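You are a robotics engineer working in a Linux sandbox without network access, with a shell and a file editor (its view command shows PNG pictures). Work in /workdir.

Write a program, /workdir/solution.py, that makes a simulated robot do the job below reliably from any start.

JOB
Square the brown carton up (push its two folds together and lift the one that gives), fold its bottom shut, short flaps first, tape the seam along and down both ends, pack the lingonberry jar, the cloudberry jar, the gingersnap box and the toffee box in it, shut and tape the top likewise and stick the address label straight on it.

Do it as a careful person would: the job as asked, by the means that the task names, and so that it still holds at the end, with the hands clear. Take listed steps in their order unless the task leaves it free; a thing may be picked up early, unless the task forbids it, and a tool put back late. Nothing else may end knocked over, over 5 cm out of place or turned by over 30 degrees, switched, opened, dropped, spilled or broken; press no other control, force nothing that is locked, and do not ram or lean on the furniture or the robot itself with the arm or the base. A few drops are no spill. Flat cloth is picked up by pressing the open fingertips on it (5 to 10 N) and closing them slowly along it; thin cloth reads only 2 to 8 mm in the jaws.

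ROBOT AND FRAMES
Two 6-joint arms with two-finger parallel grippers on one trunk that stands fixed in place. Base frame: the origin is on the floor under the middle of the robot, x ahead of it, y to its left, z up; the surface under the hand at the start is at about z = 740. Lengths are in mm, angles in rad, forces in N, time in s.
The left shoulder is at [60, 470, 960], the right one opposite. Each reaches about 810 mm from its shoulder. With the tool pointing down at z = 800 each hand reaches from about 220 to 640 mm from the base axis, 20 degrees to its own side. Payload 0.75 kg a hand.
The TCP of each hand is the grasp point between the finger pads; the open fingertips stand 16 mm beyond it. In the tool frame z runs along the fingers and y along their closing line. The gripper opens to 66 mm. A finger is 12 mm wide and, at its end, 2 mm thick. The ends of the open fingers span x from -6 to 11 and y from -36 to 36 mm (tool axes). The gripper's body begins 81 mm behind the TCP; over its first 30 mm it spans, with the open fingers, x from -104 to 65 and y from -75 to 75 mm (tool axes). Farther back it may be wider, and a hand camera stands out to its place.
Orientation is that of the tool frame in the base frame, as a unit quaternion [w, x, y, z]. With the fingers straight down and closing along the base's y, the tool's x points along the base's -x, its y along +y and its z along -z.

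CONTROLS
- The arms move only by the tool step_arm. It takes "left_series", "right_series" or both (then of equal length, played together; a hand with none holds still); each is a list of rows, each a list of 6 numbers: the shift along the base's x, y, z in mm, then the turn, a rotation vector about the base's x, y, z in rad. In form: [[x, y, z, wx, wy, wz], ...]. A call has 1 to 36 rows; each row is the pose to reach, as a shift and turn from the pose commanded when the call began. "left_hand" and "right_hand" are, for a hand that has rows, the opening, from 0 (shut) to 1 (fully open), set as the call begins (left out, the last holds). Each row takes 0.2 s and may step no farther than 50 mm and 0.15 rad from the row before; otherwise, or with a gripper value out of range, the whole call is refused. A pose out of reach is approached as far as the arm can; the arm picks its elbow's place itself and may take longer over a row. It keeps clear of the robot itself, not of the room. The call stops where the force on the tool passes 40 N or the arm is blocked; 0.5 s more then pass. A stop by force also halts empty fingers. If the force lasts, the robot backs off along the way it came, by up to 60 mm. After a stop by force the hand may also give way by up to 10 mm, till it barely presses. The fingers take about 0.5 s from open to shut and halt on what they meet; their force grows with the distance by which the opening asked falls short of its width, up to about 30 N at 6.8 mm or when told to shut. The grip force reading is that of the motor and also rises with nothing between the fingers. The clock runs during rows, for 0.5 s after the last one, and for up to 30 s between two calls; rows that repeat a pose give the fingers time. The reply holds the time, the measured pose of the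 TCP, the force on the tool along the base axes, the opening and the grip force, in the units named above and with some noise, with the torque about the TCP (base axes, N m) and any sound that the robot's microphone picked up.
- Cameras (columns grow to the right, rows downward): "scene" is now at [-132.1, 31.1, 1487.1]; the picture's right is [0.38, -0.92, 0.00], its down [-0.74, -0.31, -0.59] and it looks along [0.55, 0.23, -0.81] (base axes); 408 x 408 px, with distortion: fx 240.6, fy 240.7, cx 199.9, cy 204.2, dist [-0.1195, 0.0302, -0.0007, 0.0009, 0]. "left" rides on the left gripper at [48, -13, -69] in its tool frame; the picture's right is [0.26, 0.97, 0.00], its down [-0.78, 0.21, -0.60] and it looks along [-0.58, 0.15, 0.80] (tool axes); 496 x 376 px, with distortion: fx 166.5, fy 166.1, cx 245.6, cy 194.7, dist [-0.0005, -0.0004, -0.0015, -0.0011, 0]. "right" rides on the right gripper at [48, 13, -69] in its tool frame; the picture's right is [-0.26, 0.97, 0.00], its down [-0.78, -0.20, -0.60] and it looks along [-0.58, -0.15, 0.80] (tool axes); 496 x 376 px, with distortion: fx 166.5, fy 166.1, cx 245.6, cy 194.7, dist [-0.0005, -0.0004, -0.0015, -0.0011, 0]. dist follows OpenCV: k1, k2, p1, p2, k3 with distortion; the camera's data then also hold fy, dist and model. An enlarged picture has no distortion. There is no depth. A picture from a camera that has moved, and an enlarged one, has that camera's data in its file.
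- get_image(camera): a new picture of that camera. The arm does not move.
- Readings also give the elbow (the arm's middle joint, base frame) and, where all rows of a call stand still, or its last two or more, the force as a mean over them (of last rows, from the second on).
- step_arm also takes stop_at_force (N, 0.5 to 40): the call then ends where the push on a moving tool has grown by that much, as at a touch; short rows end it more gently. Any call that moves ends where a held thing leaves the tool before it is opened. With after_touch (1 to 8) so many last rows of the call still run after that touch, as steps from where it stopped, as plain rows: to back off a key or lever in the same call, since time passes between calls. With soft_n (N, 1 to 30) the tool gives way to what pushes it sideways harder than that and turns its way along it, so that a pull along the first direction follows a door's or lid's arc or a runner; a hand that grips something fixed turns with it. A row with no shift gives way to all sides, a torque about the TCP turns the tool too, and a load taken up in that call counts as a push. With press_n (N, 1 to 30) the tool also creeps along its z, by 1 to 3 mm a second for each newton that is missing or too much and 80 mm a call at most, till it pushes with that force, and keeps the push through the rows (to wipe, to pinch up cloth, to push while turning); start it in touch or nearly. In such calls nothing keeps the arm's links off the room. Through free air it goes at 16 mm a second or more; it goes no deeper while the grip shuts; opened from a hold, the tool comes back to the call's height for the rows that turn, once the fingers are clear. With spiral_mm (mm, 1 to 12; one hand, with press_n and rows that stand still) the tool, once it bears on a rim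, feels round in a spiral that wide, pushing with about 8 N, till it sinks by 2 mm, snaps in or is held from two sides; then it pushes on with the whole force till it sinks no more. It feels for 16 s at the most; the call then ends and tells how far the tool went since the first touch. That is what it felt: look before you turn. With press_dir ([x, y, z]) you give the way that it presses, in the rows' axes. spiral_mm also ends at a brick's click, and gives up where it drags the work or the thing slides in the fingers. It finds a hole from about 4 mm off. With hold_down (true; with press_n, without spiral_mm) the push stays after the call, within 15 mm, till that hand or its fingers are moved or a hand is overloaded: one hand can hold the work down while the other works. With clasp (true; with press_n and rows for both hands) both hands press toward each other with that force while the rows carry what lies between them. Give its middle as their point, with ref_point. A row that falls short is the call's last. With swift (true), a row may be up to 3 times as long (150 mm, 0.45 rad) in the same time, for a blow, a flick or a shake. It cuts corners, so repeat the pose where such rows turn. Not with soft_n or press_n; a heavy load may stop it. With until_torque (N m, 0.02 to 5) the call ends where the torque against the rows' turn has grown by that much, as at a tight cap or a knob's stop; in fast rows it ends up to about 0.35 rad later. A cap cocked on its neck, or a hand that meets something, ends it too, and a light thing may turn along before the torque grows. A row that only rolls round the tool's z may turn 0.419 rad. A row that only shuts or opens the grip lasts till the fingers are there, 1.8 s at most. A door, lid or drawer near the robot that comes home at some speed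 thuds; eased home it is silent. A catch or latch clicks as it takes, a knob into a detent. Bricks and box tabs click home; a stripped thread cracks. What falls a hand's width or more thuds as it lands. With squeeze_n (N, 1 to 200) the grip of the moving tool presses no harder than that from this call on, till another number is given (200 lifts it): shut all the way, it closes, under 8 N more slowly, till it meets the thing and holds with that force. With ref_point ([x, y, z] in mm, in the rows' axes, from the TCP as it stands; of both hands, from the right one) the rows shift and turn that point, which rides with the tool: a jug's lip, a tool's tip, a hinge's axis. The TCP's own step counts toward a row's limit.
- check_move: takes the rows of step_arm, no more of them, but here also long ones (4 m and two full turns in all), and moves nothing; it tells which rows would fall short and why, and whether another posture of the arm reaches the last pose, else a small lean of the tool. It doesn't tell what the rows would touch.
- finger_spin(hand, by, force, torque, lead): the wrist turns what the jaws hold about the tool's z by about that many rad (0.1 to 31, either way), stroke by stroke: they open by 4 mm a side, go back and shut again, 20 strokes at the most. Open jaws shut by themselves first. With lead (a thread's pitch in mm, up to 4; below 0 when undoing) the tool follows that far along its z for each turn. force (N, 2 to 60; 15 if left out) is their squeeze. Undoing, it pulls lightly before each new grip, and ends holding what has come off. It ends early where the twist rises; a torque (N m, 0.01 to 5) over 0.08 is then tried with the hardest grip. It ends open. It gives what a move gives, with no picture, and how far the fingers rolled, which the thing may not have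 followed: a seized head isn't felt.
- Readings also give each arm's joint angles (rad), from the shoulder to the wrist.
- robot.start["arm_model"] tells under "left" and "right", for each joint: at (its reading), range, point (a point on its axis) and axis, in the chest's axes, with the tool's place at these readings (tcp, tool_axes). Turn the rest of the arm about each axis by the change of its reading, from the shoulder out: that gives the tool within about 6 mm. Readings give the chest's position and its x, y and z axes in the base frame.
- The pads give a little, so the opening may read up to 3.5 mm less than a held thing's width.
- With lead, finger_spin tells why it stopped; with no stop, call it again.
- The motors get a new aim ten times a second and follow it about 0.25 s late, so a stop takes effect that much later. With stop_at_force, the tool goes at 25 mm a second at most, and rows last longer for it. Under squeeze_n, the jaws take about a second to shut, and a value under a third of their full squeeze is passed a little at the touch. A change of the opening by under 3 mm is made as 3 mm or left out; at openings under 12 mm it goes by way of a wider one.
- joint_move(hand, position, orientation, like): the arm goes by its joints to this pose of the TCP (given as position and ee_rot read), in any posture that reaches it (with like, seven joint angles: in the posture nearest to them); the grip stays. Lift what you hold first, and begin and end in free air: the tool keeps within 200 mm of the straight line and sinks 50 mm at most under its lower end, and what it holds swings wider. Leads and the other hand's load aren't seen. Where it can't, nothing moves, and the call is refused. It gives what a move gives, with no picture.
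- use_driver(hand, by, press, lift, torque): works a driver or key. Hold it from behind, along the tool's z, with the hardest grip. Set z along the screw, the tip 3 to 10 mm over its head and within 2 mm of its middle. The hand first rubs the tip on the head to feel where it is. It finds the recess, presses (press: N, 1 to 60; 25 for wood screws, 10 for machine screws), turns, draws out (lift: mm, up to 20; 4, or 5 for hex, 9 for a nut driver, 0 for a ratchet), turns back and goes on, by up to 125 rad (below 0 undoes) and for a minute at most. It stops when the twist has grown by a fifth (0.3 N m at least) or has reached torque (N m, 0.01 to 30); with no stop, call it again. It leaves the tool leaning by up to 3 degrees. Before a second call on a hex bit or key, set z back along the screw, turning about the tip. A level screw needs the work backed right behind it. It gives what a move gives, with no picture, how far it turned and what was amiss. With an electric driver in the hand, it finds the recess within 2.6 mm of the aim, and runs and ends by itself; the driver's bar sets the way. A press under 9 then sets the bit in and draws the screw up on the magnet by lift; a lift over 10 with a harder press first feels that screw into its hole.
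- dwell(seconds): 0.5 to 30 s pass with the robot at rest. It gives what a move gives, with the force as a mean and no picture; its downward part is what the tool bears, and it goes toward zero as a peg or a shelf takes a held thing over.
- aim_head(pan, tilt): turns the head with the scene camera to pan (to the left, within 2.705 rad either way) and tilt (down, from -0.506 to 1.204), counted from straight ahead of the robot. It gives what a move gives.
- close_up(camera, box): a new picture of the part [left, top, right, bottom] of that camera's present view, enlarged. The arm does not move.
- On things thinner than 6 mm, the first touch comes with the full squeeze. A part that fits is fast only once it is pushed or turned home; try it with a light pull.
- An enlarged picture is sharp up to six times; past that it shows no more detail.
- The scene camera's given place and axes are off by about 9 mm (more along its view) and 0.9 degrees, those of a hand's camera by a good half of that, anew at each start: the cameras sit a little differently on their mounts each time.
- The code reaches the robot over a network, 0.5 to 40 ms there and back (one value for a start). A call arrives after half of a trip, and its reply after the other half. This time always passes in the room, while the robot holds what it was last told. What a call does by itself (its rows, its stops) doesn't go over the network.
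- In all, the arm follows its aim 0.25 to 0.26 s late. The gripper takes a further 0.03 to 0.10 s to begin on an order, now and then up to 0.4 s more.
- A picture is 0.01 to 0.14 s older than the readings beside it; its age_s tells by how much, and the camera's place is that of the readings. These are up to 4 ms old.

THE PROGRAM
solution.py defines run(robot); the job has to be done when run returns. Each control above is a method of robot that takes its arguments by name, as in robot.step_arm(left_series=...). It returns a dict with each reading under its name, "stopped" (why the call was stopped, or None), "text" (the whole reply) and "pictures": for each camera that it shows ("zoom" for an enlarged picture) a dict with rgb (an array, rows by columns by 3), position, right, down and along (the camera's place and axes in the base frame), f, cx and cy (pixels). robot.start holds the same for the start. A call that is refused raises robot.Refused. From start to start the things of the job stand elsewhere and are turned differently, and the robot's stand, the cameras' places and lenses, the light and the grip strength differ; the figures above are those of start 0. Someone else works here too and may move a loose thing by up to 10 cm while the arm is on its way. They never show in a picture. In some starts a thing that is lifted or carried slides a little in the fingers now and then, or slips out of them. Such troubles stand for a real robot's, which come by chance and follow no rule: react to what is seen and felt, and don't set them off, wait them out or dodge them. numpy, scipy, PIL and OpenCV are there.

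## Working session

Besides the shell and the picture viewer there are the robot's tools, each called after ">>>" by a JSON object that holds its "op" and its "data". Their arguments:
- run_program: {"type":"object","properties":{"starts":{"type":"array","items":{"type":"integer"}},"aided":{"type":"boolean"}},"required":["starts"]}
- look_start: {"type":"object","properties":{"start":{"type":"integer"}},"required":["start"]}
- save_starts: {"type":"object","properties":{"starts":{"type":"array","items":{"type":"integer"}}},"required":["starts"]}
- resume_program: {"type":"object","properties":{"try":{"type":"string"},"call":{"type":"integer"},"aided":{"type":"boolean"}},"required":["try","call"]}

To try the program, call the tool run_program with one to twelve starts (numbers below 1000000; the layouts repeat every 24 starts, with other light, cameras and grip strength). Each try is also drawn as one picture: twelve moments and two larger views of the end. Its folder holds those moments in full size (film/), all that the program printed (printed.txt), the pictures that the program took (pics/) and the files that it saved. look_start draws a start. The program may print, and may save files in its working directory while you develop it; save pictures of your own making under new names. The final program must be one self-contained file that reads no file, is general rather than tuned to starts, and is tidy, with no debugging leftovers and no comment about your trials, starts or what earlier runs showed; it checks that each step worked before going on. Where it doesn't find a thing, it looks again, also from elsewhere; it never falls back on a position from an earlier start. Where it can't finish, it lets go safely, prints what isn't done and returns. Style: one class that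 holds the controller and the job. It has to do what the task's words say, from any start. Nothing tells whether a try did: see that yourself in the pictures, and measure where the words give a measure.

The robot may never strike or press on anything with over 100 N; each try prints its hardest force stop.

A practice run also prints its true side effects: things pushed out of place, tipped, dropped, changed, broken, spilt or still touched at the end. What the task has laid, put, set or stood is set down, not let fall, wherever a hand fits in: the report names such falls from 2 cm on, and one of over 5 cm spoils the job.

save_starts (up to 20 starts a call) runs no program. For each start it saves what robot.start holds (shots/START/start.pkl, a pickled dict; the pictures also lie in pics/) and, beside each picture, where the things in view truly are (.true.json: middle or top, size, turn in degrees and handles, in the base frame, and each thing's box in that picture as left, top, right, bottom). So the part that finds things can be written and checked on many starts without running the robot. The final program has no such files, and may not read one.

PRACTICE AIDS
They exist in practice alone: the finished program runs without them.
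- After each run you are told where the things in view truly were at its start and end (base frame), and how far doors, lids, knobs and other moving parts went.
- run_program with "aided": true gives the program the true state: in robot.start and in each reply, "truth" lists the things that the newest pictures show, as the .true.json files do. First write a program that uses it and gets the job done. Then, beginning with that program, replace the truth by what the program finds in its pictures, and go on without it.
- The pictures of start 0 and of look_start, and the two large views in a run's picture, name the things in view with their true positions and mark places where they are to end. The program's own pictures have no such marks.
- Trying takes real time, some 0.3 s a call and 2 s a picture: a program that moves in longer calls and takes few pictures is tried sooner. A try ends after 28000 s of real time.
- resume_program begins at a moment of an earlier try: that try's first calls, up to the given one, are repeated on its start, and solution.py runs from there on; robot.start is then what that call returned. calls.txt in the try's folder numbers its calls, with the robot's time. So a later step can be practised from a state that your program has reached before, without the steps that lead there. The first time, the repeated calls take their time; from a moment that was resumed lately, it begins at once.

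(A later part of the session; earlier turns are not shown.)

View /workdir/runs/129_start206/film.png

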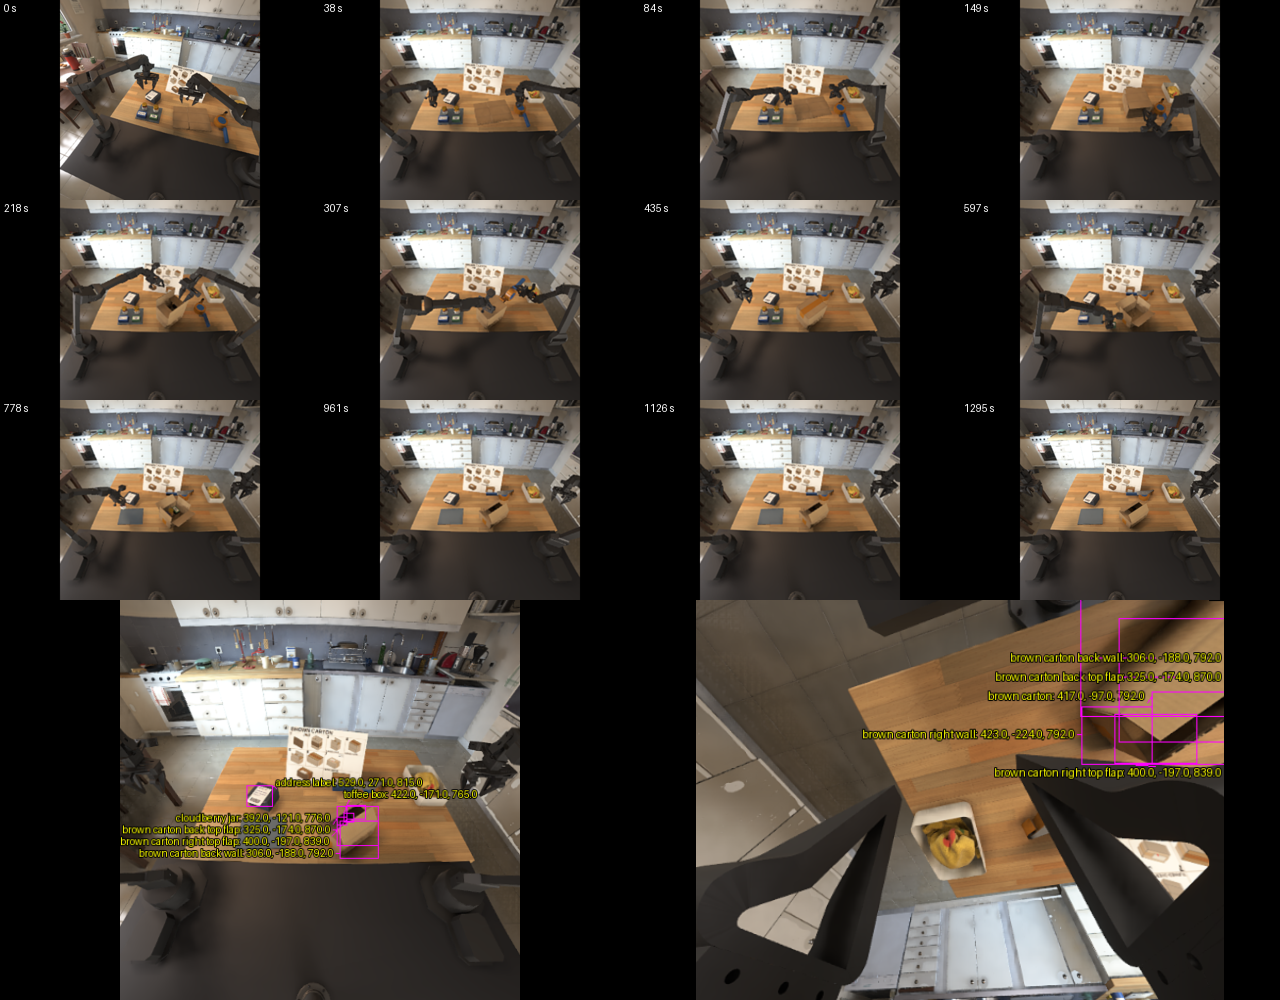

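```bash
cd /workdir/dev && cat c3_plan.py
```

```text
class Planner:
    BODY = [block((-300, -640, 0), (178, 640, 838))] + [block((-90, y - 110, 800), (147, y + 110, 1000)) for y in (-470, 470)]
    PALM = [block((-38, -76, -101), (19, 76, -76)), block((-115, -22, -141), (-38, 22, -95)),
            block((19, -30, -92), (65, 30, -72)), block((-32, -38, -137), (24, 38, -101)),
            block((-28, -30, -225), (28, 30, -137))]
    FOREARM = [block((-30, -32, -28), (290, 32, 28))]
    PALM_SKIN, FOREARM_SKIN = skin(PALM, 26), skin(FOREARM, 45)

    # -------------------------------------------------------------- planning

    @staticmethod
    def finger_points(opening):
        """Points on the fingers, and which of them belong to the tips."""
        points = []
        for z in (16, 4, -8, -21, -34, -48, -62, -76):
            low, high = np.interp(z, (-57, 16), (-27, -2)), np.interp(z, (-57, 16), (27, 11))
            for y in (opening / 2, min(76, opening / 2 + 3 + 0.466 * (16 - z))):
                points += [(x, s * y, z) for x in (low, high) for s in (1, -1)]
        points = np.array(points)
        return points, points[:, 2] > -25

    def arm_boxes(self, hand, q, opening=None, held=None):
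        elbow, _, upper, fore, _, _ = arm_frames(hand, q)
        half = (self.opening[hand] if opening is None else opening) / 2
        fingers = [block((-13, -half - 14, -10), (16, half + 14, 16)), block((-27, -half - 38, -76), (27, half + 38, -10))]
        return (placed(forward(hand, q), self.PALM + fingers + (self.held[hand] if held is None else held))
                + placed((elbow, fore), [block((-35, -35, -32), (300, 35, 32))])
                + placed((shoulder_of(hand), upper), [block((-35, -50, 0), (80, 50, 330))]))

    def obstacles(self, *without):
        return self.BODY + [b for name, boxes in self.world.items() if name not in without for b in boxes]

    def clearance(self, hand, track, avoid, touch=None, opening=None, held=None):
        """The arm's least distance from the boxes and the table at each posture.
        With `touch`, the fingertips and what they hold may meet those boxes and the table."""
        elbow, wrist, upper, fore, _, axes = arm_frames(hand, np.asarray(track))
        ahead = np.cross(upper[..., 1], UP)
        fingers, tips = self.finger_points(self.opening[hand] if opening is None else opening)
        held = self.held[hand] if held is None else held
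        ends = np.concatenate([fingers[tips]] + ([skin(held, 24)] if held else []))
        turned = np.swapaxes(axes, 1, 2)
        origin = (wrist + 200 * axes[..., 2])[:, None]
        body = origin + np.concatenate([fingers[~tips], self.PALM_SKIN]) @ turned
        ends = origin + ends @ turned
        forearm = elbow[:, None] + self.FOREARM_SKIN @ np.swapaxes(fore, 1, 2)
        strict = avoid + list(touch or ())
        least = np.min([gaps(body, strict), gaps(forearm, strict), body[..., 2].min(axis=1) - TABLE,
                        gaps(ends, avoid), np.einsum('ij,ij->i', wrist - shoulder_of(hand), ahead) - 70], axis=0)
        edges = rims(avoid)                                 # a sheet may pass between the points on the arm
        edges = edges[edges[:, 2] > TABLE + 50]
        if len(edges):
            least = np.min([least, gaps((edges - origin) @ axes, self.PALM), gaps((edges - elbow[:, None]) @ fore, self.FOREARM)], axis=0)
        if hand == 'right' and self.grasp and held:         # the gun would swivel in a steep hand, above all with its nose up
            nose = np.maximum(axes[:, 2, 0] - 0.2, 0)
            least = np.minimum(least, 300 * (0.52 - np.abs(axes[:, 2, 2] - 0.25 * nose) - 0.2 * nose))
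        return least if touch is not None else np.minimum(least, ends[..., 2].min(axis=1) - TABLE)

    def rate(self, paths, avoid, touch=None, openings=None, held=None, beat=-np.inf, bends=None, kink=-1.0):
        """How well the hands can follow their poses: the least room (mm) to limits and obstacles, and the tracks.
        The wrists have to stay bent by `kink`."""
        openings, held, score, tracks = openings or {}, held or {}, 40.0, {}
        options = {}
        for hand, poses in subdivide(paths, 30, 0.17).items():
            options[hand] = []
            for bend in (bends[hand],) if bends else (1, -1):
                track, room = inverse(hand, *poses, bend)
                room = room.min() - 60 * max(0.0, np.abs(np.diff(track, axis=0)).max() - 0.5) - 4 * (bend < 0)
                room = min(room, 80 * (np.abs(track[:, 4]).min() - kink))
                options[hand].append((room, bend, track))
            score = min(score, max(options[hand])[0])
        for hand, found in options.items():
            if score <= beat:
                return score, None
            tracks[hand] = max(found)[2]
            score = min(score, self.clearance(hand, tracks[hand], avoid, touch, openings.get(hand), held.get(hand)).min())
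        if len(tracks) == 2 and score > beat:
            for k in np.unique(np.linspace(0, len(tracks['left']) - 1, 6).astype(int)):
                right = self.arm_boxes('right', tracks['right'][k], openings.get('right'), held.get('right'))
                score = min(score, 12 + self.clearance('left', tracks['left'][k:k + 1], [], right, openings.get('left'), []).min())
        return score, tracks

    def choose(self, variants, avoid, touch=None, enough=20.0, beat=-np.inf, **options):
        """The best of (key, paths) pairs, or the first with enough room: its room, key, paths and tracks.
        Hands that don't depend on each other come with their own (key, path) pairs; a tuple holds groups of variants."""
        best = (beat, None, None, None)
        if isinstance(variants, tuple):
            for group in variants:
                if best[0] < enough:
                    best = max(best, self.choose(group, avoid, touch, enough, best[0], **options), key=lambda b: b[0])
            return best
        if isinstance(variants, dict):
            found = {}
            for hand, own in variants.items():
                found[hand] = self.choose(((key, {hand: path}) for key, path in own), avoid, touch, enough, beat, **options)
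                if found[hand][2] is None:
                    return best
            variants = [({h: f[1] for h, f in found.items()}, {h: f[2][h] for h, f in found.items()})]
        for key, paths in variants:
            score, tracks = self.rate(paths, avoid, touch, beat=best[0] + 0.5, **options)
            if score > best[0] + 0.5:
                best = (score, key, paths, tracks)
                if score >= enough:
                    break
        return best

    def free_way(self, hand, goal, avoid, opening):
        """Postures from the arm's present one to `goal` between which it is clear of everything."""
        for options in ((28, 1.5, 0), (16, 1.5, 0), (22, 4, 250), (12, 8, 400), (6, 14, 800)):
            way = self.search_way(hand, goal, avoid, opening, *options)
            if way is not None:
                return way
        raise Failed(f'the {hand} arm finds no free way')

    def search_way(self, hand, goal, avoid, opening, margin, give, tries):
        start = self.aim[hand]
        ends = self.clearance(hand, [start, goal], avoid, opening=opening)
        ends = np.minimum(np.maximum(ends - give, np.minimum(ends - 1.5, 1)), margin)
        tips = forward(hand, np.array([start, goal]))[0]

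        def clear(a, b):
            way = np.linspace(a, b, 2 + int(np.abs((b - a) * (1.3, 1.3, 1, 0.5, 0.6, 0.4)).sum() / 0.04))
            away = np.linalg.norm(forward(hand, way)[0][:, None] - tips, axis=2)
            need = np.minimum((ends + np.maximum(away - 15, 0) * margin / 200).min(axis=1), margin)
            for part in (slice(None, None, 5), slice(None)):
                if (self.clearance(hand, way[part], avoid, opening=opening) < need[part]).any():
                    return False
            return True

        def exits(q):
            """Postures just above or behind one."""
            pose, found = forward(hand, q), [q]
            for up, back in ((50, 0), (0, 60), (60, 60), (130, 0), (130, 90), (220, 40)):
                near, room = inverse(hand, *raised(backed(pose, back), up), np.sign(q[4]))
                if room > 0 and np.abs(near - q).max() < 1.2:
                    found.append(near)
            found += [q + vec(0, -lift, 0, 0, 0, 0) for lift in (0.2, 0.45, 0.8) if q[1] - lift > -1.2]
            return [e for e in found if e is q or clear(q, e)]

        def length(way):
            return np.abs(np.diff(way, axis=0) * (1.3, 1.3, 1, 0.5, 0.6, 0.5)).max(axis=1).sum() + 0.03 * len(way)

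        def nearest(tree, q):
            return tree[np.argmin(np.linalg.norm((np.array([branch[-1] for branch in tree]) - q) * (1.3, 1.3, 1, 0.5, 0.6, 0.4), axis=1))]

        if clear(start, goal):
            return [goal]
        first, last = exits(start), exits(goal)
        for way in sorted(([start, a, b, goal] for a in first for b in last), key=length):
            if clear(way[1], way[2]):
                return way[1:]
        random = np.random.default_rng(tries)
        trees = [[start, q] for q in first], [[goal, q] for q in last]
        for attempt in range(tries):
            own, other = trees[attempt % 2], trees[1 - attempt % 2]
            target = (start + goal) / 2 + vec(0, -0.35, -0.2, 0, 0, 0) + random.normal(size=6) * (0.5, 0.35, 0.45, 1, 0.9, 0.6)
            target = np.clip(target, JOINT_RANGE[:, 0] + 0.2, JOINT_RANGE[:, 1] - 0.2)
            branch = nearest(own, target)
            q = branch[-1] + (target - branch[-1]) * min(1, 0.6 / length([branch[-1], target]))
            if clear(branch[-1], q):
                own.append(branch + [q])
                if clear(q, nearest(other, q)[-1]):
                    way = (own[-1] + nearest(other, q)[::-1])[::1 - 2 * (attempt % 2)]
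                    kept = [0]
                    while kept[-1] < len(way) - 1:
                        kept.append(next(k for k in range(len(way) - 1, 0, -1) if k == kept[-1] + 1 or clear(way[kept[-1]], way[k])))
                    return [way[k] for k in kept[1:]]
        return None

    def sweep(self, hand, way, pace):
        """A track through postures, easing in and out."""
        way = np.array([self.aim[hand], *way])
        fine = np.concatenate([way[:1]] + [np.linspace(a, b, 25)[1:] for a, b in zip(way, way[1:])])
        p, r = forward(hand, fine)
        steps = np.max([np.linalg.norm(np.diff(p, axis=0), axis=1) / 42, np.abs(np.diff(fine, axis=0)).max(axis=1) / 0.14,
                        np.linalg.norm(turn_of(r[1:] @ np.swapaxes(r[:-1], 1, 2)), axis=1) / 0.125], axis=0)
        rows = np.r_[0, np.cumsum(steps + 1e-6)] / pace
        marks = np.r_[np.linspace(0, rows[-1], math.ceil(rows[-1]) + 1)[1:-1], rows[-1] - min(0.3, rows[-1] / 3), rows[-1]]
        return list(np.column_stack([np.interp(marks, rows, fine[:, j]) for j in range(6)]))

    def travel(self, goals, grips=None, pace=1.0, without=()):
        """Go to joint angles through free air, both arms at once where they keep clear of each other."""
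        grips, avoid = grips or {}, self.obstacles(*without)
        widths = {**self.opening, **grips}
        if len(goals) == 2:
            tracks = {h: self.sweep(h, self.free_way(h, q, avoid, widths[h]), pace) for h, q in goals.items()}
            pairs = [[t[min(k, len(t) - 1)] for t in (tracks['left'], tracks['right'])]
                     for k in range(max(len(t) for t in tracks.values()))]
            apart = [self.clearance('left', [a], self.arm_boxes('right', b), opening=66)[0] for a, b in pairs]
            bent = all(np.abs(np.array(t)[:, 4]).min() > 0.1 for t in tracks.values())
            if bent and min(apart) >= min(25, apart[0] - 2, apart[-1] - 2) and self.play(tracks, grips):
                return self.arrive(*goals)
        for hand in sorted(goals, key=lambda h: SIDE[h] * forward(h, goals[h])[0][1]):
            others = avoid + self.arm_boxes(OTHER[hand], self.aim[OTHER[hand]])
            for _ in range(3):
                track = self.sweep(hand, self.free_way(hand, goals[hand], others, widths[hand]), pace)
                if self.swing(hand, track, {hand: grips[hand]} if hand in grips else None):
                    break
                self.resync(hand)
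            else:
                raise Failed(f'the {hand} arm does not get through')
            self.arrive(hand)

    def swing(self, hand, track, grips):
        """Play a track, and leap where the wrist changes the side to which it is bent."""
        bends = np.array(track)[:, 4] * np.sign(self.aim[hand][4])
        if bends.min() >= 0:
            return self.play({hand: track}, grips)
        change = int(np.argmax(bends < 0))
        before = max((k + 1 for k in range(change) if bends[k] > 0.22), default=0)
        after = next((k for k in range(change, len(track)) if abs(bends[k]) > 0.22), len(track) - 1)
        if before and not self.play({hand: track[:before]}, grips):
            return False
        reached = self.leap(hand, track[after:after + 4])
        return reached is not None and self.swing(hand, track[after + reached:], grips)

    def arrive(self, *hands):
        for hand in hands:
            if not self.held[hand]:
                self.take_in(hand, 0.8 if np.linalg.norm(self.lag(hand)) > 3 else 0.25)

    def posture(self, hand, pose):
        (q, room), (flipped, other) = inverse(hand, *pose, 1), inverse(hand, *pose, -1)
        if max(room, other) < -11:
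            raise Failed(f'the {hand} hand cannot reach {np.round(pose[0])}')
        return q if room > min(0, other - 8) else flipped

    def park(self, *hands, pace=1.0):
        goals = {h: self.posture(h, (vec(300, -520 * SIDE[h], 1090), DOWN)) for h in hands}
        goals = {h: q for h, q in goals.items() if np.abs(q - self.aim[h]).max() > 0.05}
        self.travel(goals, pace=pace)
```

```bash
cd /workdir/dev && grep -n 'def \|^[A-Z_, ]* = ' c4_shape.py | cut -c1-170; grep -n 'def gun_ways' c4_shape.py
```

```text
2:CARD = 3.5
3:SIZES = dict(zip(ITEMS, (vec(85, 50, 40), vec(70, 45, 35), vec(52, 52, 66), vec(52, 52, 66))))
4:SIDES = ('near', 'right', 'far', 'left')
5:LONG, SHORT = (0, 2), (1, 3)                # the flaps by their sides
6:END = 103.5                                 # from the carton's middle to the outside of an end wall
7:BOTTOM_UP, UPRIGHT = 175.0, 105.5           # height of the shut end above the table
8:ROLLER, ROLLER_RADIUS = vec(141.5, -50.5, 0), 12.0
9:FIRST, LAST = 158.0, -168.0                 # where the roller begins and ends on the carton's outline
10:SPLAYED = vec(-58, 0, -58, 0)                # where the flaps rest while the carton is packed
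11:ASTRIDE = 58.0                              # the opening of the hand that folds the bottom's first long flap
12:CLASPING = {'left': 0, 'right': 40}          # the openings of the hands that clasp the carton
13:HOLDING = 40.0                              # the opening of the hand that holds the taped flaps down, clear of the creases
14:TAPING = {'left': 1, 'right': -1}           # the sides to which the wrists are bent
15:FLAT = 12.0                                 # the lean up to which the carton counts as flat
16:DIPS = (75, 60, 48, 88)                     # at which the left hand may take an item
17:ROLLS = (0, 9, -9, 18, -18, 25, -25)        # how far it may be rolled to reach a box; it can lift one at the first three
18:GAPE = 12.0                                 # how much wider than an item the hand opens
19:HANDLE = 22.0                               # the width of the tape gun's handle
20:LABEL = vec(76, 114)
21:LABEL_PLACE = -26.0                         # how far from the seam its middle goes
22:LABEL_PINCH = 14.0                          # how far the fingertips reach onto it
23:GUN_HEIGHT = 29.0                           # of its middle plane when it lies on its side
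24:GUN = [block((-153, -29, -18), (-14, -7, 18)), block((-14, -16, -27), (94, 33, 29)), block((16, -46, -27), (64, 63, 29)),
26:GUN_PINCH = (vec(-38, -18, -4), tool(180))  # the hand on the handle, its camera toward the nose
27:GUN_GRASP = relative(GUN_PINCH, (np.zeros(3), np.eye(3)))
30:def lying_carton(x, y, yaw, lean=90.0, shut=False):
37:def swivel_of(grasp):
42:def yaw_of(frame):
46:def squared(flat, shove, slide=35.0):
51:def item_boxes(name, frame):
58:def standing_carton(x, y, yaw, top, upper=(0, 0, 0, 0), lean=90.0):
64:def carton_panels(carton):
80:def carton_boxes(carton, *without):
85:def on_floor(carton, poses):
90:def lifted(poses, by):
94:def facing(hand, dip, skew=0.0, roll=0.0):
99:def carried(carton, goal, lift):
106:def outline(top, way):
115:def leading(axes, normal, spots):
120:def span(frames, carton):
131:    def at_fold(hand, lean, squeeze, shove, across, dip, skew):
149:    def on_flat(hand, x, dip, skew):
153:    def at_short_flap(hand, top, angle, skew):
163:    def at_long_flap(hand, top, angle, radius, side, skew, dip, inside=False):
176:    def astride(hand, top, angle, radius, side, skew, dip):
185:    def on_top(top, height, x, y, skew, dip):
190:    def at_seam(grasp, top, way, lean, off=0.0, y=0.0, tilt=0.0):
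197:    def cutting(self, grasp, top):
202:    def at_end_wall(hand, frame, gap, roll, tilt):
215:    def ways_of_each(carton, keys, poses):
217:        def ways(hand):
223:    def drag_ways(self, carton, goal):
231:    def square_ways(self, carton, shove):
232:        def ways(across):
239:    def short_flap_ways(self, carton):
243:    def long_flap_path(self, carton, hand, side, skew, dip, x=0.0):
251:    def astride_path(self, carton, hand, side, skew, dip):
257:    def long_flap_ways(self, carton, hand, side):
261:    def second_flap_rooms(self, carton, without=()):
265:    def first_flap_ways(self, carton, without=()):
280:    def splay_ways(self, carton):
286:    def first_end_ways(self, carton, grasp):
293:    def last_end_way(self, carton, grasp, avoid, beat=-np.inf):
314:    def pinch_ways(self, carton, goal):
328:    def turn_ways(self, carton, goal):
330:        def poses(hand, dip, first, last):
338:    def clasp_ways(self, carton, goal):
345:        def ways(hand):
352:    def gun_ways(gun, grasp=GUN_GRASP):
362:    def gun_places(self, gun, shifts, room):
367:    def gun_ways_back(self, gun):
375:    def item_grasp(name, dip):
379:    def item_ways(self, hand, name, frame, dips, rolls):
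390:    def belly_ways(hand, frames, dip, roll):
396:    def packing_ways(self, name, dip):
411:    def label_grasp(skew, dip, roll):
415:    def peel_ways(self, label):
423:    def laying_way(self, key, shift=0.0, twist=0.0):
434:    def on_label(x, skew, dip):
437:    def wipe_ways(self):
443:    def foot_room(self, carton, frames, without=()):
447:    def carrying_room(self, carton, goal):
453:    def best_of(candidates, tests, enough, least=-12.0):
468:    def room_for(self, ways, opening, beat, without=(), **options):
472:    def rolling_room(self, carton, goal, beat):
475:    def standing_place(self, lying, top, beat=-12.0):
483:    def turning_place(self, lying, top, beat=-12.0):
485:        def turned(goal, shift):
496:    def sliding_room(self, flat, goal):
502:    def squaring_place(self, flat):
521:    def lying_place(self, carton, beat=-12.0):
530:    def working_place(self, top):
553:    def item_in_hand(self, name, dip):
556:    def ways_in(self, name):
565:    def item_room(self, hand, name, frame, dips, beat=-np.inf, rolls=(0,)):
569:    def free_places(self, name, spots, apart, yaws=(-90, -65, -115, -40)):
579:    def passing_place(self, name, left, right):
585:    def righting_way(self, name):
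587:        def room(choice, frame, beat):
603:    def drawn_place(self, name):
610:    def spare_place(self, name, dips):
352:    def gun_ways(gun, grasp=GUN_GRASP):
367:    def gun_ways_back(self, gun):
```

```bash
cd /workdir/dev && sed -n '20,45p;160,200p;238,312p;350,373p;528,552p' c4_shape.py
```

```text
LABEL = vec(76, 114)
LABEL_PLACE = -26.0                         # how far from the seam its middle goes
LABEL_PINCH = 14.0                          # how far the fingertips reach onto it
GUN_HEIGHT = 29.0                           # of its middle plane when it lies on its side
GUN = [block((-153, -29, -18), (-14, -7, 18)), block((-14, -16, -27), (94, 33, 29)), block((16, -46, -27), (64, 63, 29)),
       block((-2, -34, -27), (82, 51, 29)), block((70, -45, -29), (135, -20, 29)), block((128, -63, -29), (154, -26, 29))]
GUN_PINCH = (vec(-38, -18, -4), tool(180))  # the hand on the handle, its camera toward the nose
GUN_GRASP = relative(GUN_PINCH, (np.zeros(3), np.eye(3)))


def lying_carton(x, y, yaw, lean=90.0, shut=False):
    """The carton on a long wall whose middle is at x, y; its `upper` end faces the robot."""
    floor = (vec(x, y, TABLE), rz(yaw))
    return {'floor': floor, 'frame': within(floor, (vec(70 * cos(lean), 0, CARD + 70 * sin(lean)), rx(90))), 'lean': lean,
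            'upper': np.zeros(4), 'lower': np.full(4, 90.0 * shut), 'top': None}


def swivel_of(grasp):
    """How far the tape gun has turned in the jaws."""
    return math.degrees(np.linalg.norm(turn_of(grasp[1] @ GUN_GRASP[1].T)))


def yaw_of(frame):
    return bearing(frame[1][:, 0])


        return reaching(point, axes, leading(axes, normal, [(5, y * np.sign(axes[2, 1]), TIP) for y in (33, 35)]))

    @staticmethod
    def at_long_flap(hand, top, angle, radius, side, skew, dip, inside=False):
        """The shut hand on the near flap (side -1) or on the far one. A flap that leans out is lifted by its edge."""
        axes = facing(hand, dip, skew * side * SIDE[hand])
        normal = vec(0, side * cos(angle), sin(angle))
        point = vec(SIDE[hand] * np.interp(angle, (45, 80), (0, 8)), side * (70 - radius * sin(angle)), top - CARD + radius * cos(angle))
        corners = [(x, y, TIP) for x in (TOE[0], HEEL[0]) for y in (-3, 3)]
        if inside:
            return reaching(point, axes, leading(axes, -normal, corners))
        if angle < 0:
            point, normal = vec(0, side * (70 - 76 * sin(angle)), top - CARD + 70 * cos(angle) + radius - 70), vec(0, side, 0)
        return reaching(point + CARD * normal, axes, leading(axes, normal, corners))

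    @staticmethod
    def astride(hand, top, angle, radius, side, skew, dip):
        """The inner finger of the open hand on a long flap; the outer one, lower down, keeps the wall from giving way."""
        axes = rx(-22 * side) @ facing(hand, dip, skew * side * SIDE[hand])
        normal = vec(0, side * cos(angle), sin(angle))
        point = vec(SIDE[hand] * 6, side * (70 - radius * sin(angle)), top - CARD + radius * cos(angle)) + CARD * normal
        inner = -side * np.sign(axes[1, 1]) * (ASTRIDE / 2 + 1)
        return reaching(point, axes, leading(axes, normal, [(x, inner, TIP) for x in (TOE[0], HEEL[0])]))

    @staticmethod
    def on_top(top, height, x, y, skew, dip):
        """The open left hand on the shut flaps."""
        return reaching(vec(x, y, top + height), facing('left', dip, skew), HEEL)

    @staticmethod
    def at_seam(grasp, top, way, lean, off=0.0, y=0.0, tilt=0.0):
        """The right hand with the gun's roller `off` the carton's outline; at lean 0 the gun's nose points down.
        On the left end wall, a tilt lifts the wrist."""
        middle, normal = outline(top, way)
        axes = rx(-np.interp(lean, (35, 60), (0, tilt))) @ np.column_stack([(sin(lean), 0, -cos(lean)), (cos(lean), 0, sin(lean)), (0, -1, 0)])
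        return carrier((middle + off * normal + vec(0, y, 0) - axes @ ROLLER, axes), grasp)

    def cutting(self, grasp, top):
        """The gun so far above the tape's end that its blade has cut the tape."""
        return raised(self.at_seam(grasp, top, LAST, 65, 22), 150)


    def short_flap_ways(self, carton):
        return self.ways_of_each(carton, dict.fromkeys(HANDS, ((0,), (12,), (-12,), (-22,))),
                                 lambda h, skew: [self.at_short_flap(h, carton['top'], a, skew) for a in (-25, 30, 90, 135, 160)])

    def long_flap_path(self, carton, hand, side, skew, dip, x=0.0):
        top, start = carton['top'], min(0, carton['upper'][1 + side])
        stations = [(part * start, 55) for part in (1, 0.7, 0.35) if start < -12 or part == 1]
        stations += [(0, 55), (20, 55), (45, 55), (60, 52), (75, 50), (95, 48)]
        path = [self.at_long_flap(hand, top, *station, side, skew, dip) for station in stations]
        outside = path[0][0] + vec(0, 20 * side, -2), path[0][1]
        return [within(carton['floor'], (p + vec(SIDE[hand] * x, 0, 0), r)) for p, r in (raised(outside, 70), outside, *path)]

    def astride_path(self, carton, hand, side, skew, dip):
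        stations = ((min(0, carton['upper'][1 + side]), 55), (20, 55), (45, 54), (60, 50), (75, 46), (95, 43))
        path = [self.astride(hand, carton['top'], *station, side, skew, dip) for station in stations]
        outside = path[0][0] + vec(0, 20 * side, -2), path[0][1]
        return [within(carton['floor'], pose) for pose in (raised(outside, 70), outside, *path)]

    def long_flap_ways(self, carton, hand, side):
        for x, dip, skew in itertools.product((0, 16, 32), (50, 60), (12, 0, 25, -12)):
            yield (skew, dip, x), {hand: self.long_flap_path(carton, hand, side, skew, dip, x)}

    def second_flap_rooms(self, carton, without=()):
        """For each hand and side that the long flaps may be begun with, the room for the other hand on the other side."""
        return {(h, side): self.room_for(self.long_flap_ways(carton, OTHER[h], -side), 0, -30, without) for side in (-1, 1) for h in HANDS}

    def first_flap_ways(self, carton, without=()):
        """One hand folds a long flap. Meanwhile the other one holds the empty carton by the opposite flap,
        or keeps both short flaps of the packed one down."""
        top, panels, rooms = carton['top'], carton_panels(carton), self.second_flap_rooms(carton, without)
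        rooms = {(h, side): room for (h, side), room in rooms.items() if carton['upper'][1 - side] < max(15, carton['upper'][1 + side] + 1)}
        beginnings = [key for key, room in rooms.items() if room >= min(max(rooms.values()), 6)]
        for dip, (hand, side), (lean, way), skew in itertools.product((50, 40), beginnings, ((90, -1), (80, 1), (90, 1), (80, -1)), (0, 12, -12)):
            other, k = OTHER[hand], 1 - side
            if top == UPRIGHT:
                hold = within(carton['floor'], reaching(vec(0, -26 * side, top - 19), tool(90 * way * side, lean), (5, 0, TIP)))
            else:
                hold = within(panels[SIDES[k], 'upper'], (vec(0, 0, 18), rz(-90 * k) @ facing(other, lean - 22 + 10 * way)))
            path = self.long_flap_path(carton, hand, side, skew, dip, 62) if top == UPRIGHT else self.astride_path(carton, hand, side, skew, dip)
            yield (hand, side, skew, dip), {hand: path, other: [raised(hold, 85), hold]}

    def splay_ways(self, carton):
        """Each hand bends one long flap out of the way."""
        return tuple(self.ways_of_each(carton, {h: [(way * SIDE[h], s, d) for d in (50, 60) for s in (25, 12, 0, -12)] for h in HANDS},
                                       lambda h, *key: [self.at_long_flap(h, carton['top'], a, 55, *key, True) for a in (20, -30, -70, -110)])
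                     for way in (1, -1))

    def first_end_ways(self, carton, grasp):
        top = carton['top']
        for lean in (-65, -55, -45):
            gun = [self.at_seam(grasp, top, *p) for p in ((FIRST, lean, 25), (FIRST, lean), (124, lean), (95, -10), (25, -5))]
            for hold in ((-12, 0, 0, 45), (-12, 0, 0, 37), (-12, 0, 15, 37)):
                yield (lean, hold), on_floor(carton, [{'left': self.on_top(top, 0, *hold), 'right': g} for g in gun])

    def last_end_way(self, carton, grasp, avoid, beat=-np.inf):
        """The room, the gun's last lean and its tilt, and the left hand's hold for the left end, where the arms cross.
        Leaning the gun less and tilting it lift the hand off the robot's base, but the blade must not reach the wall."""
        top, walls, gun = carton['top'], carton_boxes(carton), placed(grasp, GUN)
        holds = list(itertools.product((10, -30), (0, 30), (-10, 15, -30, 35, -50), (45, 55, 35, 65)))
        best = (beat, None, None, None)
        for lean, tilt in ((78, 0), (78, 12), (74, 14), (70, 14)):
            stations = (-125, 78, 12), (-134, 78, -5), (LAST, lean)
            path = [self.at_seam(grasp, top, *p, tilt=tilt) for p in stations] + [self.cutting(grasp, top)]
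            right, room = inverse('right', *map(np.array, zip(*[within(carton['floor'], p) for p in path])), TAPING['right'])
            room = min(room.min() - 10, self.clearance('right', right, avoid, walls, HANDLE, gun).min() + 16)
            if room > best[0] and best[0] < 15:
                poses = [[within(carton['floor'], self.on_top(top, z, *hold)) for hold in holds] for z in (-6, 40)]
                (left, reach), (_, above) = (inverse('left', *map(np.array, zip(*p)), TAPING['left']) for p in poses)
                reach = np.min([reach, above, self.clearance('left', left, avoid, walls, HOLDING, []) - 4], axis=0) + 10
                apart = self.clearance('left', left, [], self.arm_boxes('right', right[1], HANDLE, gun), HOLDING, []) - 4
                rooms = np.minimum(np.minimum(apart, reach), room)
                k = np.argmax(rooms + 0.05 * np.minimum(np.minimum(apart, reach), 40))
                best = max(best, (rooms[k], lean, tilt, holds[k]), key=lambda b: b[0])
        return best

    @staticmethod
    def gun_ways(gun, grasp=GUN_GRASP):
        """The right hand takes the lying gun by its handle and rolls it up on its nose, so that it can't swivel.
        If it has swivelled all the same, the table turns it back while it is rolled down again."""
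        swivel = max(1.0, swivel_of(grasp))
        path = [carrier((vec(*gun[0][:2], TABLE + 63 * sin(a) + GUN_HEIGHT * cos(a)), gun[1] @ rx(a)),
                        between(GUN_GRASP, grasp, min(1, (12 + 0.6 * a) / swivel))) for a in (0, 22, 34, 46, 58, 66)]
        for skew, lean in ((0, 0), (6, 0), (-6, 0), (6, 6), (12, 6), (12, 12), (16, 16), (-12, 0)):
            first = path[0][0] + 20 * sin(lean) * UP, gun[1] @ rx(lean) @ rz(skew) @ gun[1].T @ path[0][1]
            yield (skew, lean), {'right': [raised(first, 70), first, *path[1:-1], raised(path[-1], 130)]}

    def gun_places(self, gun, shifts, room):
        """Of the places so far from a gun's, the ones that leave it this much room."""
        places = ((gun[0] + vec(*shift, 0), gun[1]) for shift in shifts)
        return [p for p in places if gaps(skin(placed(p, GUN), 20)[None], self.obstacles('gun'))[0] > room]

    def gun_ways_back(self, gun):
        """To where the gun lay, or a little farther from the robot's base."""
        places = [gun] + self.gun_places(gun, ((11, 0), (22, 0)), 8)
        for ways in zip(*[self.gun_ways(place, self.grasp) for place in places]):
            for place, (_, paths) in zip(places, ways):
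                yield place, {'right': paths['right'][::-1]}

            lambda c, b: self.standing_place(c, UPRIGHT, max(b, beat) - 3)[0] + 3], 10)

    def working_place(self, top):
        """Where the hands have room to shut and tape the carton."""
        gone = ITEMS if top == UPRIGHT else ()
        free = self.obstacles('carton', 'gun', *gone)
        grips = {'left': 66, 'right': 22}
        shut = lambda c: {**c, 'upper': np.full(4, 90.0)}
        opened = lambda c: {**c, 'upper': SPLAYED * (top == UPRIGHT)}
        tests = [lambda c, b: self.foot_room(c, [c['frame']]) + 5,
                 lambda c, b: self.room_for(self.pinch_ways(c, c), 30, b - 5) + 5,
                 lambda c, b: self.last_end_way(shut(c), GUN_GRASP, free, min(b, 14))[0],
                 lambda c, b: self.room_for(self.short_flap_ways(c), 66, b - 5, gone) + 5,
                 lambda c, b: max(self.second_flap_rooms(opened(c), gone).values()) + 5,
                 lambda c, b: self.room_for(self.first_flap_ways(opened(c), gone), 50, b - 5, gone) + 5,
                 lambda c, b: self.choose(self.first_end_ways(shut(c), GUN_GRASP), free, carton_boxes(shut(c)), 20, b, openings=grips,
                                          held={'right': placed(GUN_GRASP, GUN)}, bends=TAPING)[0]]
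        if top == BOTTOM_UP:
            tests.append(lambda c, b: self.lying_place(shut(c), b - 5)[0] + 5)
        else:
            tests.append(lambda c, b: self.room_for(self.splay_ways(c), 0, b - 5) + 5)
        spots = sorted(itertools.product(range(300, 421, 20), range(-220, -39, 20), (-42, -50, -58, -66)),
                       key=lambda s: math.hypot(s[0] - 360, s[1] + 130, 4 * (s[2] + 50)))
        return self.best_of((standing_carton(*s, top) for s in spots), tests, 11 if top == BOTTOM_UP else 5.5)
```

```bash
cd /workdir/dev && cat c8_look.py; ls ../runs/129_start232 ../runs/129_start205 | tr '\n' ' '; cat z19.py
```

```text
def sample(view, image, points):
    """What an image that belongs to a view holds at these points."""
    return cv2.remap(image, project(view, points[:, :3])[None].astype(np.float32), None, cv2.INTER_LINEAR)[0]


def leaning(carton):
    """What may have become of a carton that was to be squared up."""
    return [changed(carton, lean=lean) for lean in (2, 20, 35, 50, 65, 88)]


def open_flaps(carton, flaps):
    """Of these upper flaps, the ones whose angles can be seen."""
    if carton['top'] is None or min(carton['upper']) > 75:
        return ()
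    return [k for k in flaps if k in LONG or carton['upper'][0] <= 30]


class Checks:
    PINCH = GUN_PINCH[0], rx(90)        # the gun can slide and swivel in this plane between the jaws
    GUN_EDGES = np.concatenate([circle(40, 8.5, 24.5, 55, 60), circle(40, 8.5, 26, 37.5, 60), polyline((-153, -26, 15), (-153, -10, 15), step=2),
                                *[polyline((-45, y, 13), (-149, y, 13), step=9) for y in (-29, -7)]])

    # ------------------------------------------------------ looking and checking

    def look(self, point, width):
        return self.prepared(self.corrected('scene', self.zoom(point, width)))

    def look_by(self, hand):
        return self.prepared(self.corrected(hand, self.picture(hand)), hand if hand in self.wood else 'scene')

    def views_from_above(self, point):
        """Pictures from the hands, each with the spot that it shows best: of a point, and then of the rest of the table."""
        spots = sorted(itertools.product((330, 560), range(-600, 601, 240)), key=lambda s: math.dist(s, point[:2]))
        for x, y in [point[:2], *spots]:
            hand, spot = 'left' if y > 0 else 'right', vec(x, y, point[2])
            heading = bearing(spot - shoulder_of(hand))
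            ways = ((None, {hand: [raised((spot - back * rz(heading)[:, 0], tool(heading, dip)), z) for z in (height + 5, height)]})
                    for back, height, dip in ((0, 230, 92), (40, 220, 82), (110, 200, 66), (190, 200, 55)))
            with contextlib.suppress(Failed):
                self.begin(self.pick('look from above', ways, 66, self.world['carton'])[2], 66)
                yield self.look_by(hand), spot

    def set_carton(self, carton):
        self.carton = carton
        self.world['carton'] = carton_boxes(carton)

    def set_grasp(self, grasp):
        self.grasp = grasp
        self.held['right'] = [] if grasp is None else placed(grasp, GUN)

    def see_carton(self, *others, flaps=()):
        """Find the carton, which is about as it is thought to be but for the flaps named, or else as in one of the other guesses."""
        guesses, screens, best = [self.carton, *others], self.screens(), (0.35, None)
        for width, reach, swing in ((450, 40, 12), (800, 170, 40), (1300, 400, 90)):
            view, found = self.look(guesses[0]['frame'][0], width), []
            for guess in guesses:
                found.append(self.fit_carton(view, guess, reach, swing, open_flaps(guess, flaps), screens))
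                if found[-1][0] > 0.5:
                    break
            score, carton = max(found, key=lambda f: f[0])
            moved_by = np.linalg.norm(carton['frame'][0] - guesses[0]['frame'][0])
            if width > 450 or moved_by > 70:
                score, carton = self.fit_carton(self.look(carton['frame'][0], 450), carton, 15, 5, open_flaps(carton, flaps), screens)
            self.note_carton(width, score, carton, found)
            if gaps(carton['frame'][0][None, None], self.obstacles('carton', 'board', 'gun', *ITEMS))[0] > 45:
                best = max(best, (score - 0.06 * (moved_by > 200), carton), key=lambda f: f[0])
            if best[0] > (0.45 if moved_by < 15 else 0.48):
                break
        if best[1] is None:
            raise Failed('the carton is not to be seen')
        self.set_carton(changed(best[1], lean=max(best[1]['lean'], 1.5)))

    def carton_fit(self, view, carton, reach, swing):
        """The score and floor frame of the carton, as far as the arms let it be seen; None if they hide it."""
        edges = carton_edges(carton)
        edges = edges[~hidden(view['position'], edges[:, :3], self.screens() + sheets(carton))]
        if len(edges) < 50:
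            return None
        return self.align([(view, (moved(relative(carton['floor'], (np.zeros(3), np.eye(3))), edges), {}))], carton['floor'], reach, swing)

    def confirm_carton(self):
        """With the hands near the carton, check that it still is where it was seen."""
        view = self.look(self.carton['frame'][0], 520)
        found = self.carton_fit(view, self.carton, 6, 2)
        self.note_confirm(view, found)
        if found and found[0] < 0.3 and self.carton_fit(view, self.carton, 110, 25)[0] > found[0] + 0.1:
            raise Failed('the carton has been moved')

    def has_opened(self):
        view = self.look(self.carton['frame'][0], 450)
        scores = [(self.carton_fit(view, changed(self.carton, lean=lean), (50, 15), 10) or (0,))[0] for lean in (30, 35, 40)]
        self.note_opened(view, scores)
        return max(scores) > 0.41

    def seek(self, view, name, frame, reach):
        """The score and frame of a thing near a frame; a jar isn't sought where the other one stands."""
        twin = self.things.get(ITEMS[5 - ITEMS.index(name)]) if 'jar' in name else None
        if twin:
            lid = project(view, moved(twin, circle(0, 0, 33, 25))[:, :3]).clip(-2000, 2000).astype(np.int32)
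            view = {**view, 'layers': {}, **{k: cv2.fillConvexPoly(view[k].copy(), lid, (0, 0, 0)) for k in ('colours', 'edges')}}
        if name in self.fallen:
            return self.align([(view, marks_of_fallen_jar((view['position'] - frame[0]) @ frame[1]))], frame, reach, 12)
        return self.align([(view, marks_of(name))], frame, reach, 0 if 'jar' in name else min(90, 6 + reach / 3))

    def resting(self, view, name, frame):
        """An item's frame, moved along the line of sight till the item rests on the table or on the board."""
        level = TABLE + 8 * (gaps(vec(*frame[0][:2], TABLE + 4)[None, None], self.world['board'])[0] < 0)
        return on_level(view, project(view, frame[0]), level + SIZES[name][1 if name in self.fallen else 2] / 2)[0], frame[1]

    def see(self, name):
        """Look for a thing where it was, then farther round, and then with the hands, which also see a jar that has fallen over."""
        def views():
            for width, reach in ((260, 15), (600, 150), (1400, 600)):
                yield self.look(old[0], width + 2 * size), old[0], reach, False
            for view, spot in self.views_from_above(old[0]):
                for fallen in (False, True)[:1 + ('jar' in name)]:
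                    yield view, spot, 170, fallen
            self.park(*HANDS)

        old = self.things.get(name) or (vec(450, 0, TABLE + THINGS[name][0]), rz(THINGS[name][1]))
        size, fixtures = np.abs(marks_of(name)[0][:, :2]).max(), self.world.get('tub', []) + self.world.get('leaflet', [])
        for view, middle, reach, fallen in views():
            self.fallen = self.fallen - {name} | ({name} if fallen else set())
            found = [self.seek(view, name, (middle, old[1] @ rz(yaw)), reach) for yaw in range(0, 1 + 340 * fallen, 24)]
            if name in ITEMS:
                found = [(score, self.resting(view, name, frame)) for score, frame in found]
            if reach > 15:
                view = view if reach == 170 else self.look(found[0][1][0], 260 + 2 * size)
                found = [self.seek(view, name, frame, 12) for _, frame in found]
            score, frame = max(found, key=lambda f: f[0])
            self.note_thing(name, 'see%d' % reach + 'f' * fallen, view, score, frame)
            least = 0.35 if fallen else 0.38 if reach == 15 and np.linalg.norm(frame[0] - old[0]) < 8 else 0.45
            if score > least and gaps(frame[0][None, None], fixtures)[0] > 15:
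                return self.set_thing(name, frame)
        self.fallen.discard(name)
        raise Failed(f'the {name} is not to be seen')

    def confirm(self, name, hand=None, shift=0.0):
        """With a hand near a thing, check that it still is where it was seen; gives the small shift that is left."""
        old, score = self.things[name], 0.0
        if hand:
            view = self.look_by(hand)
            score, frame = self.seek(view, name, old, 10)
            self.note_thing(name, 'confirm', view, score, frame)
            if score > 0.4:
                return frame[0] - old[0]
            if self.seek(view, name, old, 110)[0] > max(0.45, score + 0.1):
                raise Failed(f'the {name} has been moved')
        view = self.look(old[0], 400)
        there, elsewhere = (self.seek(view, name, old, reach)[0] for reach in (10, 120))
        if max(score, there) < 0.28 or elsewhere > max(0.4, there + 0.1):
            raise Failed(f'the {name} is no longer where it was seen')
        return shift

    def see_grasp(self, from_head=False):
        """See how the tape gun lies in the hand."""
        if self.width('right') < HANDLE - 8:
            raise Failed('the tape gun has slipped out')
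        gun, back = within(self.pose('right'), self.grasp), relative(self.PINCH, (np.zeros(3), np.eye(3)))
        view, edges = self.look_by('right'), moved(back, self.GUN_EDGES)
        points = moved(gun, self.GUN_EDGES)[:, :3]
        shown = (project(view, points).min(axis=1) > 5) & ((points - view['position']) @ view['along'] > 10)
        sights = [(view, (edges[shown], {}))] + ([(self.look(gun[0], 400), (edges, {}))] if from_head else [])
        for swing in (20, 50):
            score, frame = self.align(sights, within(gun, self.PINCH), (16, 10), swing)
            self.note_grasp(score, relative(self.pose('right'), within(frame, back)), view)
            if score > 0.38:
                return self.set_grasp(relative(self.pose('right'), within(frame, back)))
        return None

    def shows_tape(self, view, strip):
        """Whether the points of a strip, in the carton's floor frame, are yellower than the card on its two sides."""
        def hue(y):
            return sample(view, view['colours'], self.carton['floor'][0] + (np.array(strip) + vec(0, y, 0)) @ self.carton['floor'][1].T)[:, 2]

        gains = np.max([hue(-6), hue(6)], axis=0) - np.median([hue(-52), hue(52)])
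        self.note_tape(view, gains)
        return gains.min() > 0.17

    def is_taped(self):
        """Whether the tape lies along the seam and down both ends; the head can't see the right one."""
        top, floor = self.carton['top'], self.carton['floor']
        view = self.look(self.carton['frame'][0], 380)
        if not self.shows_tape(view, [(x, 0, top) for x in range(-90, 91, 20)]):
            return False
        self.set_carton(self.with_flaps(90, LONG + SHORT))
        left, right = ([(x, 0, top - z) for z in (12, 21, 30)] for x in (-END, END))
        if not self.shows_tape(view, left):
            return False
        ways = ((a, {'right': [within(floor, (vec(END + 130 * cos(a), 130 * sin(a), top + z), tool(a + 180, 62))) for z in (110, 100)]})
                for a in (-40, -25, -55, -10))
        self.begin(self.pick('look at the tape', ways, 66, carton_boxes(self.carton))[2], 66)
        view = self.look_by('right')
        self.park('right')
        return self.shows_tape(view, right) or self.tries['tape', top] > 1

    def is_packed(self, name, view):
        """Whether an item that was let go in the carton shows there, or else nowhere outside it."""
        score = self.seek(view, name, self.things[name], 30)[0]
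        self.note_packed(name, score)
        if score < 0.35:
            with contextlib.suppress(Failed):
                self.see(name)
        return (np.abs(relative(self.carton['floor'], self.things[name])[0][:2]) < (100, 70)).all()

    def feeder_is_bare(self):
        label = self.things['label']
        view = self.look(label[0], 300)
        white = sample(view, self.layer(view, 'white', 2), moved(label, rectangle(-34, -25, 34, 53, 0))).mean()
        self.note_feeder(view, white)
        return white < 0.45

    def see_label_slip(self, key):
        """How far the label's pinched end has shifted and turned in the left hand's fingers."""
        def edges(values):
            return moved(within(frame, (values[:3], rz(values[3]) @ rx(values[4]))), hanging_label(20 + values[5], 21 + values[6]))

        end = carrier(self.pose('left'), self.label_grasp(*key))
        view, values = self.look(end[0] + 40 * end[1][:, 0], 400), np.zeros(7)
        (_, frame), roll = max(((self.align([(view, (moved((np.zeros(3), rx(a)), hanging_label(20, 21)), {}))], end, 7, 22), a)
                                for a in (0, -6, 6, 12)), key=lambda found: found[0][0])
        values[4] = roll
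        for size in (1.0, 0.6):
            score, more = self.polish([(view, slice(None))], lambda v: edges(values + v), size * vec(3, 3, 1.5, 3, 4, 4, 5), 0.3)
            values = values + more
        slip = relative(end, within(frame, (values[:3], rz(values[3]))))
        self.note_slip(view, score, slip, values)
        return (slip[0][1], yaw_of(slip)) if score > 0.6 else (0.0, 0.0)

    def find_label(self):
        view = self.look(self.carton['frame'][0], 380)
        marks = rectangle(-57, -38, 57, 38, 0, 8), {'white': rectangle(-53, -34, 53, 34, 0, 20)}
        score, frame = self.align([(view, marks)], within(self.carton['floor'], (vec(0, LABEL_PLACE, UPRIGHT), np.eye(3))), 45, 30)
        self.note_label(view, score, frame)
        return score > 0.45

    def take_stock(self):
        """After a mishap: see where everything is now, and plan anew round what has moved."""
        before = {**self.things, 'carton': self.carton['floor']}
        top, others, flaps = self.carton['top'], self.aimed_at, ()
        if top is None and not self.taped:
            others = others + leaning(self.carton)
        elif top is not None and top not in self.taped:
            others, flaps = others + [self.with_flaps(0, LONG), self.with_flaps(48, LONG), self.with_flaps(90, LONG + SHORT)], LONG + SHORT
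        self.see_carton(*others, flaps=flaps)
        for name in ('gun', 'label', *self.unpacked()):
            with contextlib.suppress(Failed):
                self.see(name)
        if self.tries['tape', top] and top not in self.taped and self.carton['top'] == top and self.is_taped():
            self.taped.add(top)
        for name, frame in {**self.things, 'carton': self.carton['floor']}.items():
            if np.linalg.norm(frame[0] - before[name][0]) > 15:
                self.places = {k: v for k, v in self.places.items() if k == 'gun' or (k != 'flat' and name == 'carton')}
../runs/129_start205: at042.pkl at056.pkl at096.pkl at105.pkl at116.pkl at126.pkl at136.pkl calls.txt d044_confirm.pkl d056_carton.pkl d058_confirm.pkl d087_up.pkl d096_carton.pkl d098_confirm.pkl d105_carton.pkl d107_confirm.pkl d116_carton.pkl d118_confirm.pkl d126_carton.pkl d128_confirm.pkl d136_carton.pkl d138_confirm.pkl d148_mishap.pkl d156_carton.pkl d158_carton.pkl d160_carton.pkl d161_mishap.pkl film film.png log.txt pics printed.txt s044_confirm.png s056_carton.png s058_confirm.png s087_up.png s096_carton.png s098_confirm.png s105_carton.png s107_confirm.png s116_carton.png s118_confirm.png s126_carton.png s128_confirm.png s136_carton.png s138_confirm.png s148_mishap.png s156_carton.png s158_carton.png s160_carton.png s161_mishap.png solution.py trace.pkl  ../runs/129_start232: at042.pkl at057.pkl at098.pkl at108.pkl at118.pkl at128.pkl at143.pkl calls.txt d044_confirm.pkl d057_carton.pkl d059_confirm.pkl d089_up.pkl d098_carton.pkl d100_confirm.pkl d108_carton.pkl d110_confirm.pkl d118_carton.pkl d120_confirm.pkl d128_carton.pkl d130_confirm.pkl d143_carton.pkl d144_thing.pkl d147_thing.pkl d149_thing.pkl d154_grasp2.pkl d159_confirm.pkl d164_grasp2.pkl d198_grasp2.pkl d210_grasp2.pkl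 d211_mishap.pkl d218_grasp2.pkl d219_mishap.pkl d226_grasp2.pkl film film.png log.txt pics printed.txt s044_confirm.png s057_carton.png s059_confirm.png s089_up.png s098_carton.png s100_confirm.png s108_carton.png s110_confirm.png s118_carton.png s120_confirm.png s128_carton.png s130_confirm.png s143_carton.png s144_thing.png s147_thing.png s149_thing.png s154_grasp2.png s159_confirm.png s164_grasp2.png s198_grasp2.png s210_grasp2.png s211_mishap.png s218_grasp2.png s219_mishap.png s226_grasp2.png solution.py trace.pkl import sys,glob,pickle,runpy,numpy as np,cv2,time
exec(open('z9.py').read().split("def replay")[0])
b=B(R()); b.__dict__.update(pickle.load(open(sys.argv[1],'rb'))); flat=b.carton
im=np.full((700,1100,3),255,np.uint8)
def px(p): return np.c_[500-p[:,1],750-p[:,0]].astype(np.int32)
def draw(boxes,c):
    for m,a,h in boxes:
        P=np.array([m+a@(h*s) for s in itertools.product((1,-1),repeat=3)]); cv2.polylines(im,[cv2.convexHull(px(P))],True,c,1)
for k,v in b.world.items(): draw(v,(0,0,0) if k!='carton' else (255,0,0)); print(k,'%.0f'%gaps(span([flat['frame']],flat),v)[0],end='; ')
draw(b.BODY,(128,128,128)); print('body',gaps(span([flat['frame']],flat),b.BODY)); draw(carton_boxes(b.places['flat'][0]),(0,160,0))
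cv2.imwrite('/workdir/pics/m.png',im)
t=time.time(); room,(goal,shove)=b.squaring_place(flat); print(room,goal['floor'][0],yaw_of(goal['floor']),shove,time.time()-t)
r,via=b.drag_legs(flat,goal); print(r,via['floor'][0],yaw_of(via['floor']),flat['floor'][0],yaw_of(flat['floor']))
im[:]=255
for k,v in b.world.items(): draw(v,(0,0,0) if k!='carton' else (255,0,0))
draw(b.BODY,(128,128,128)); draw(carton_boxes(goal),(0,160,0)); draw(carton_boxes(via),(0,0,255))
cv2.imwrite('/workdir/pics/m.png',im)
```

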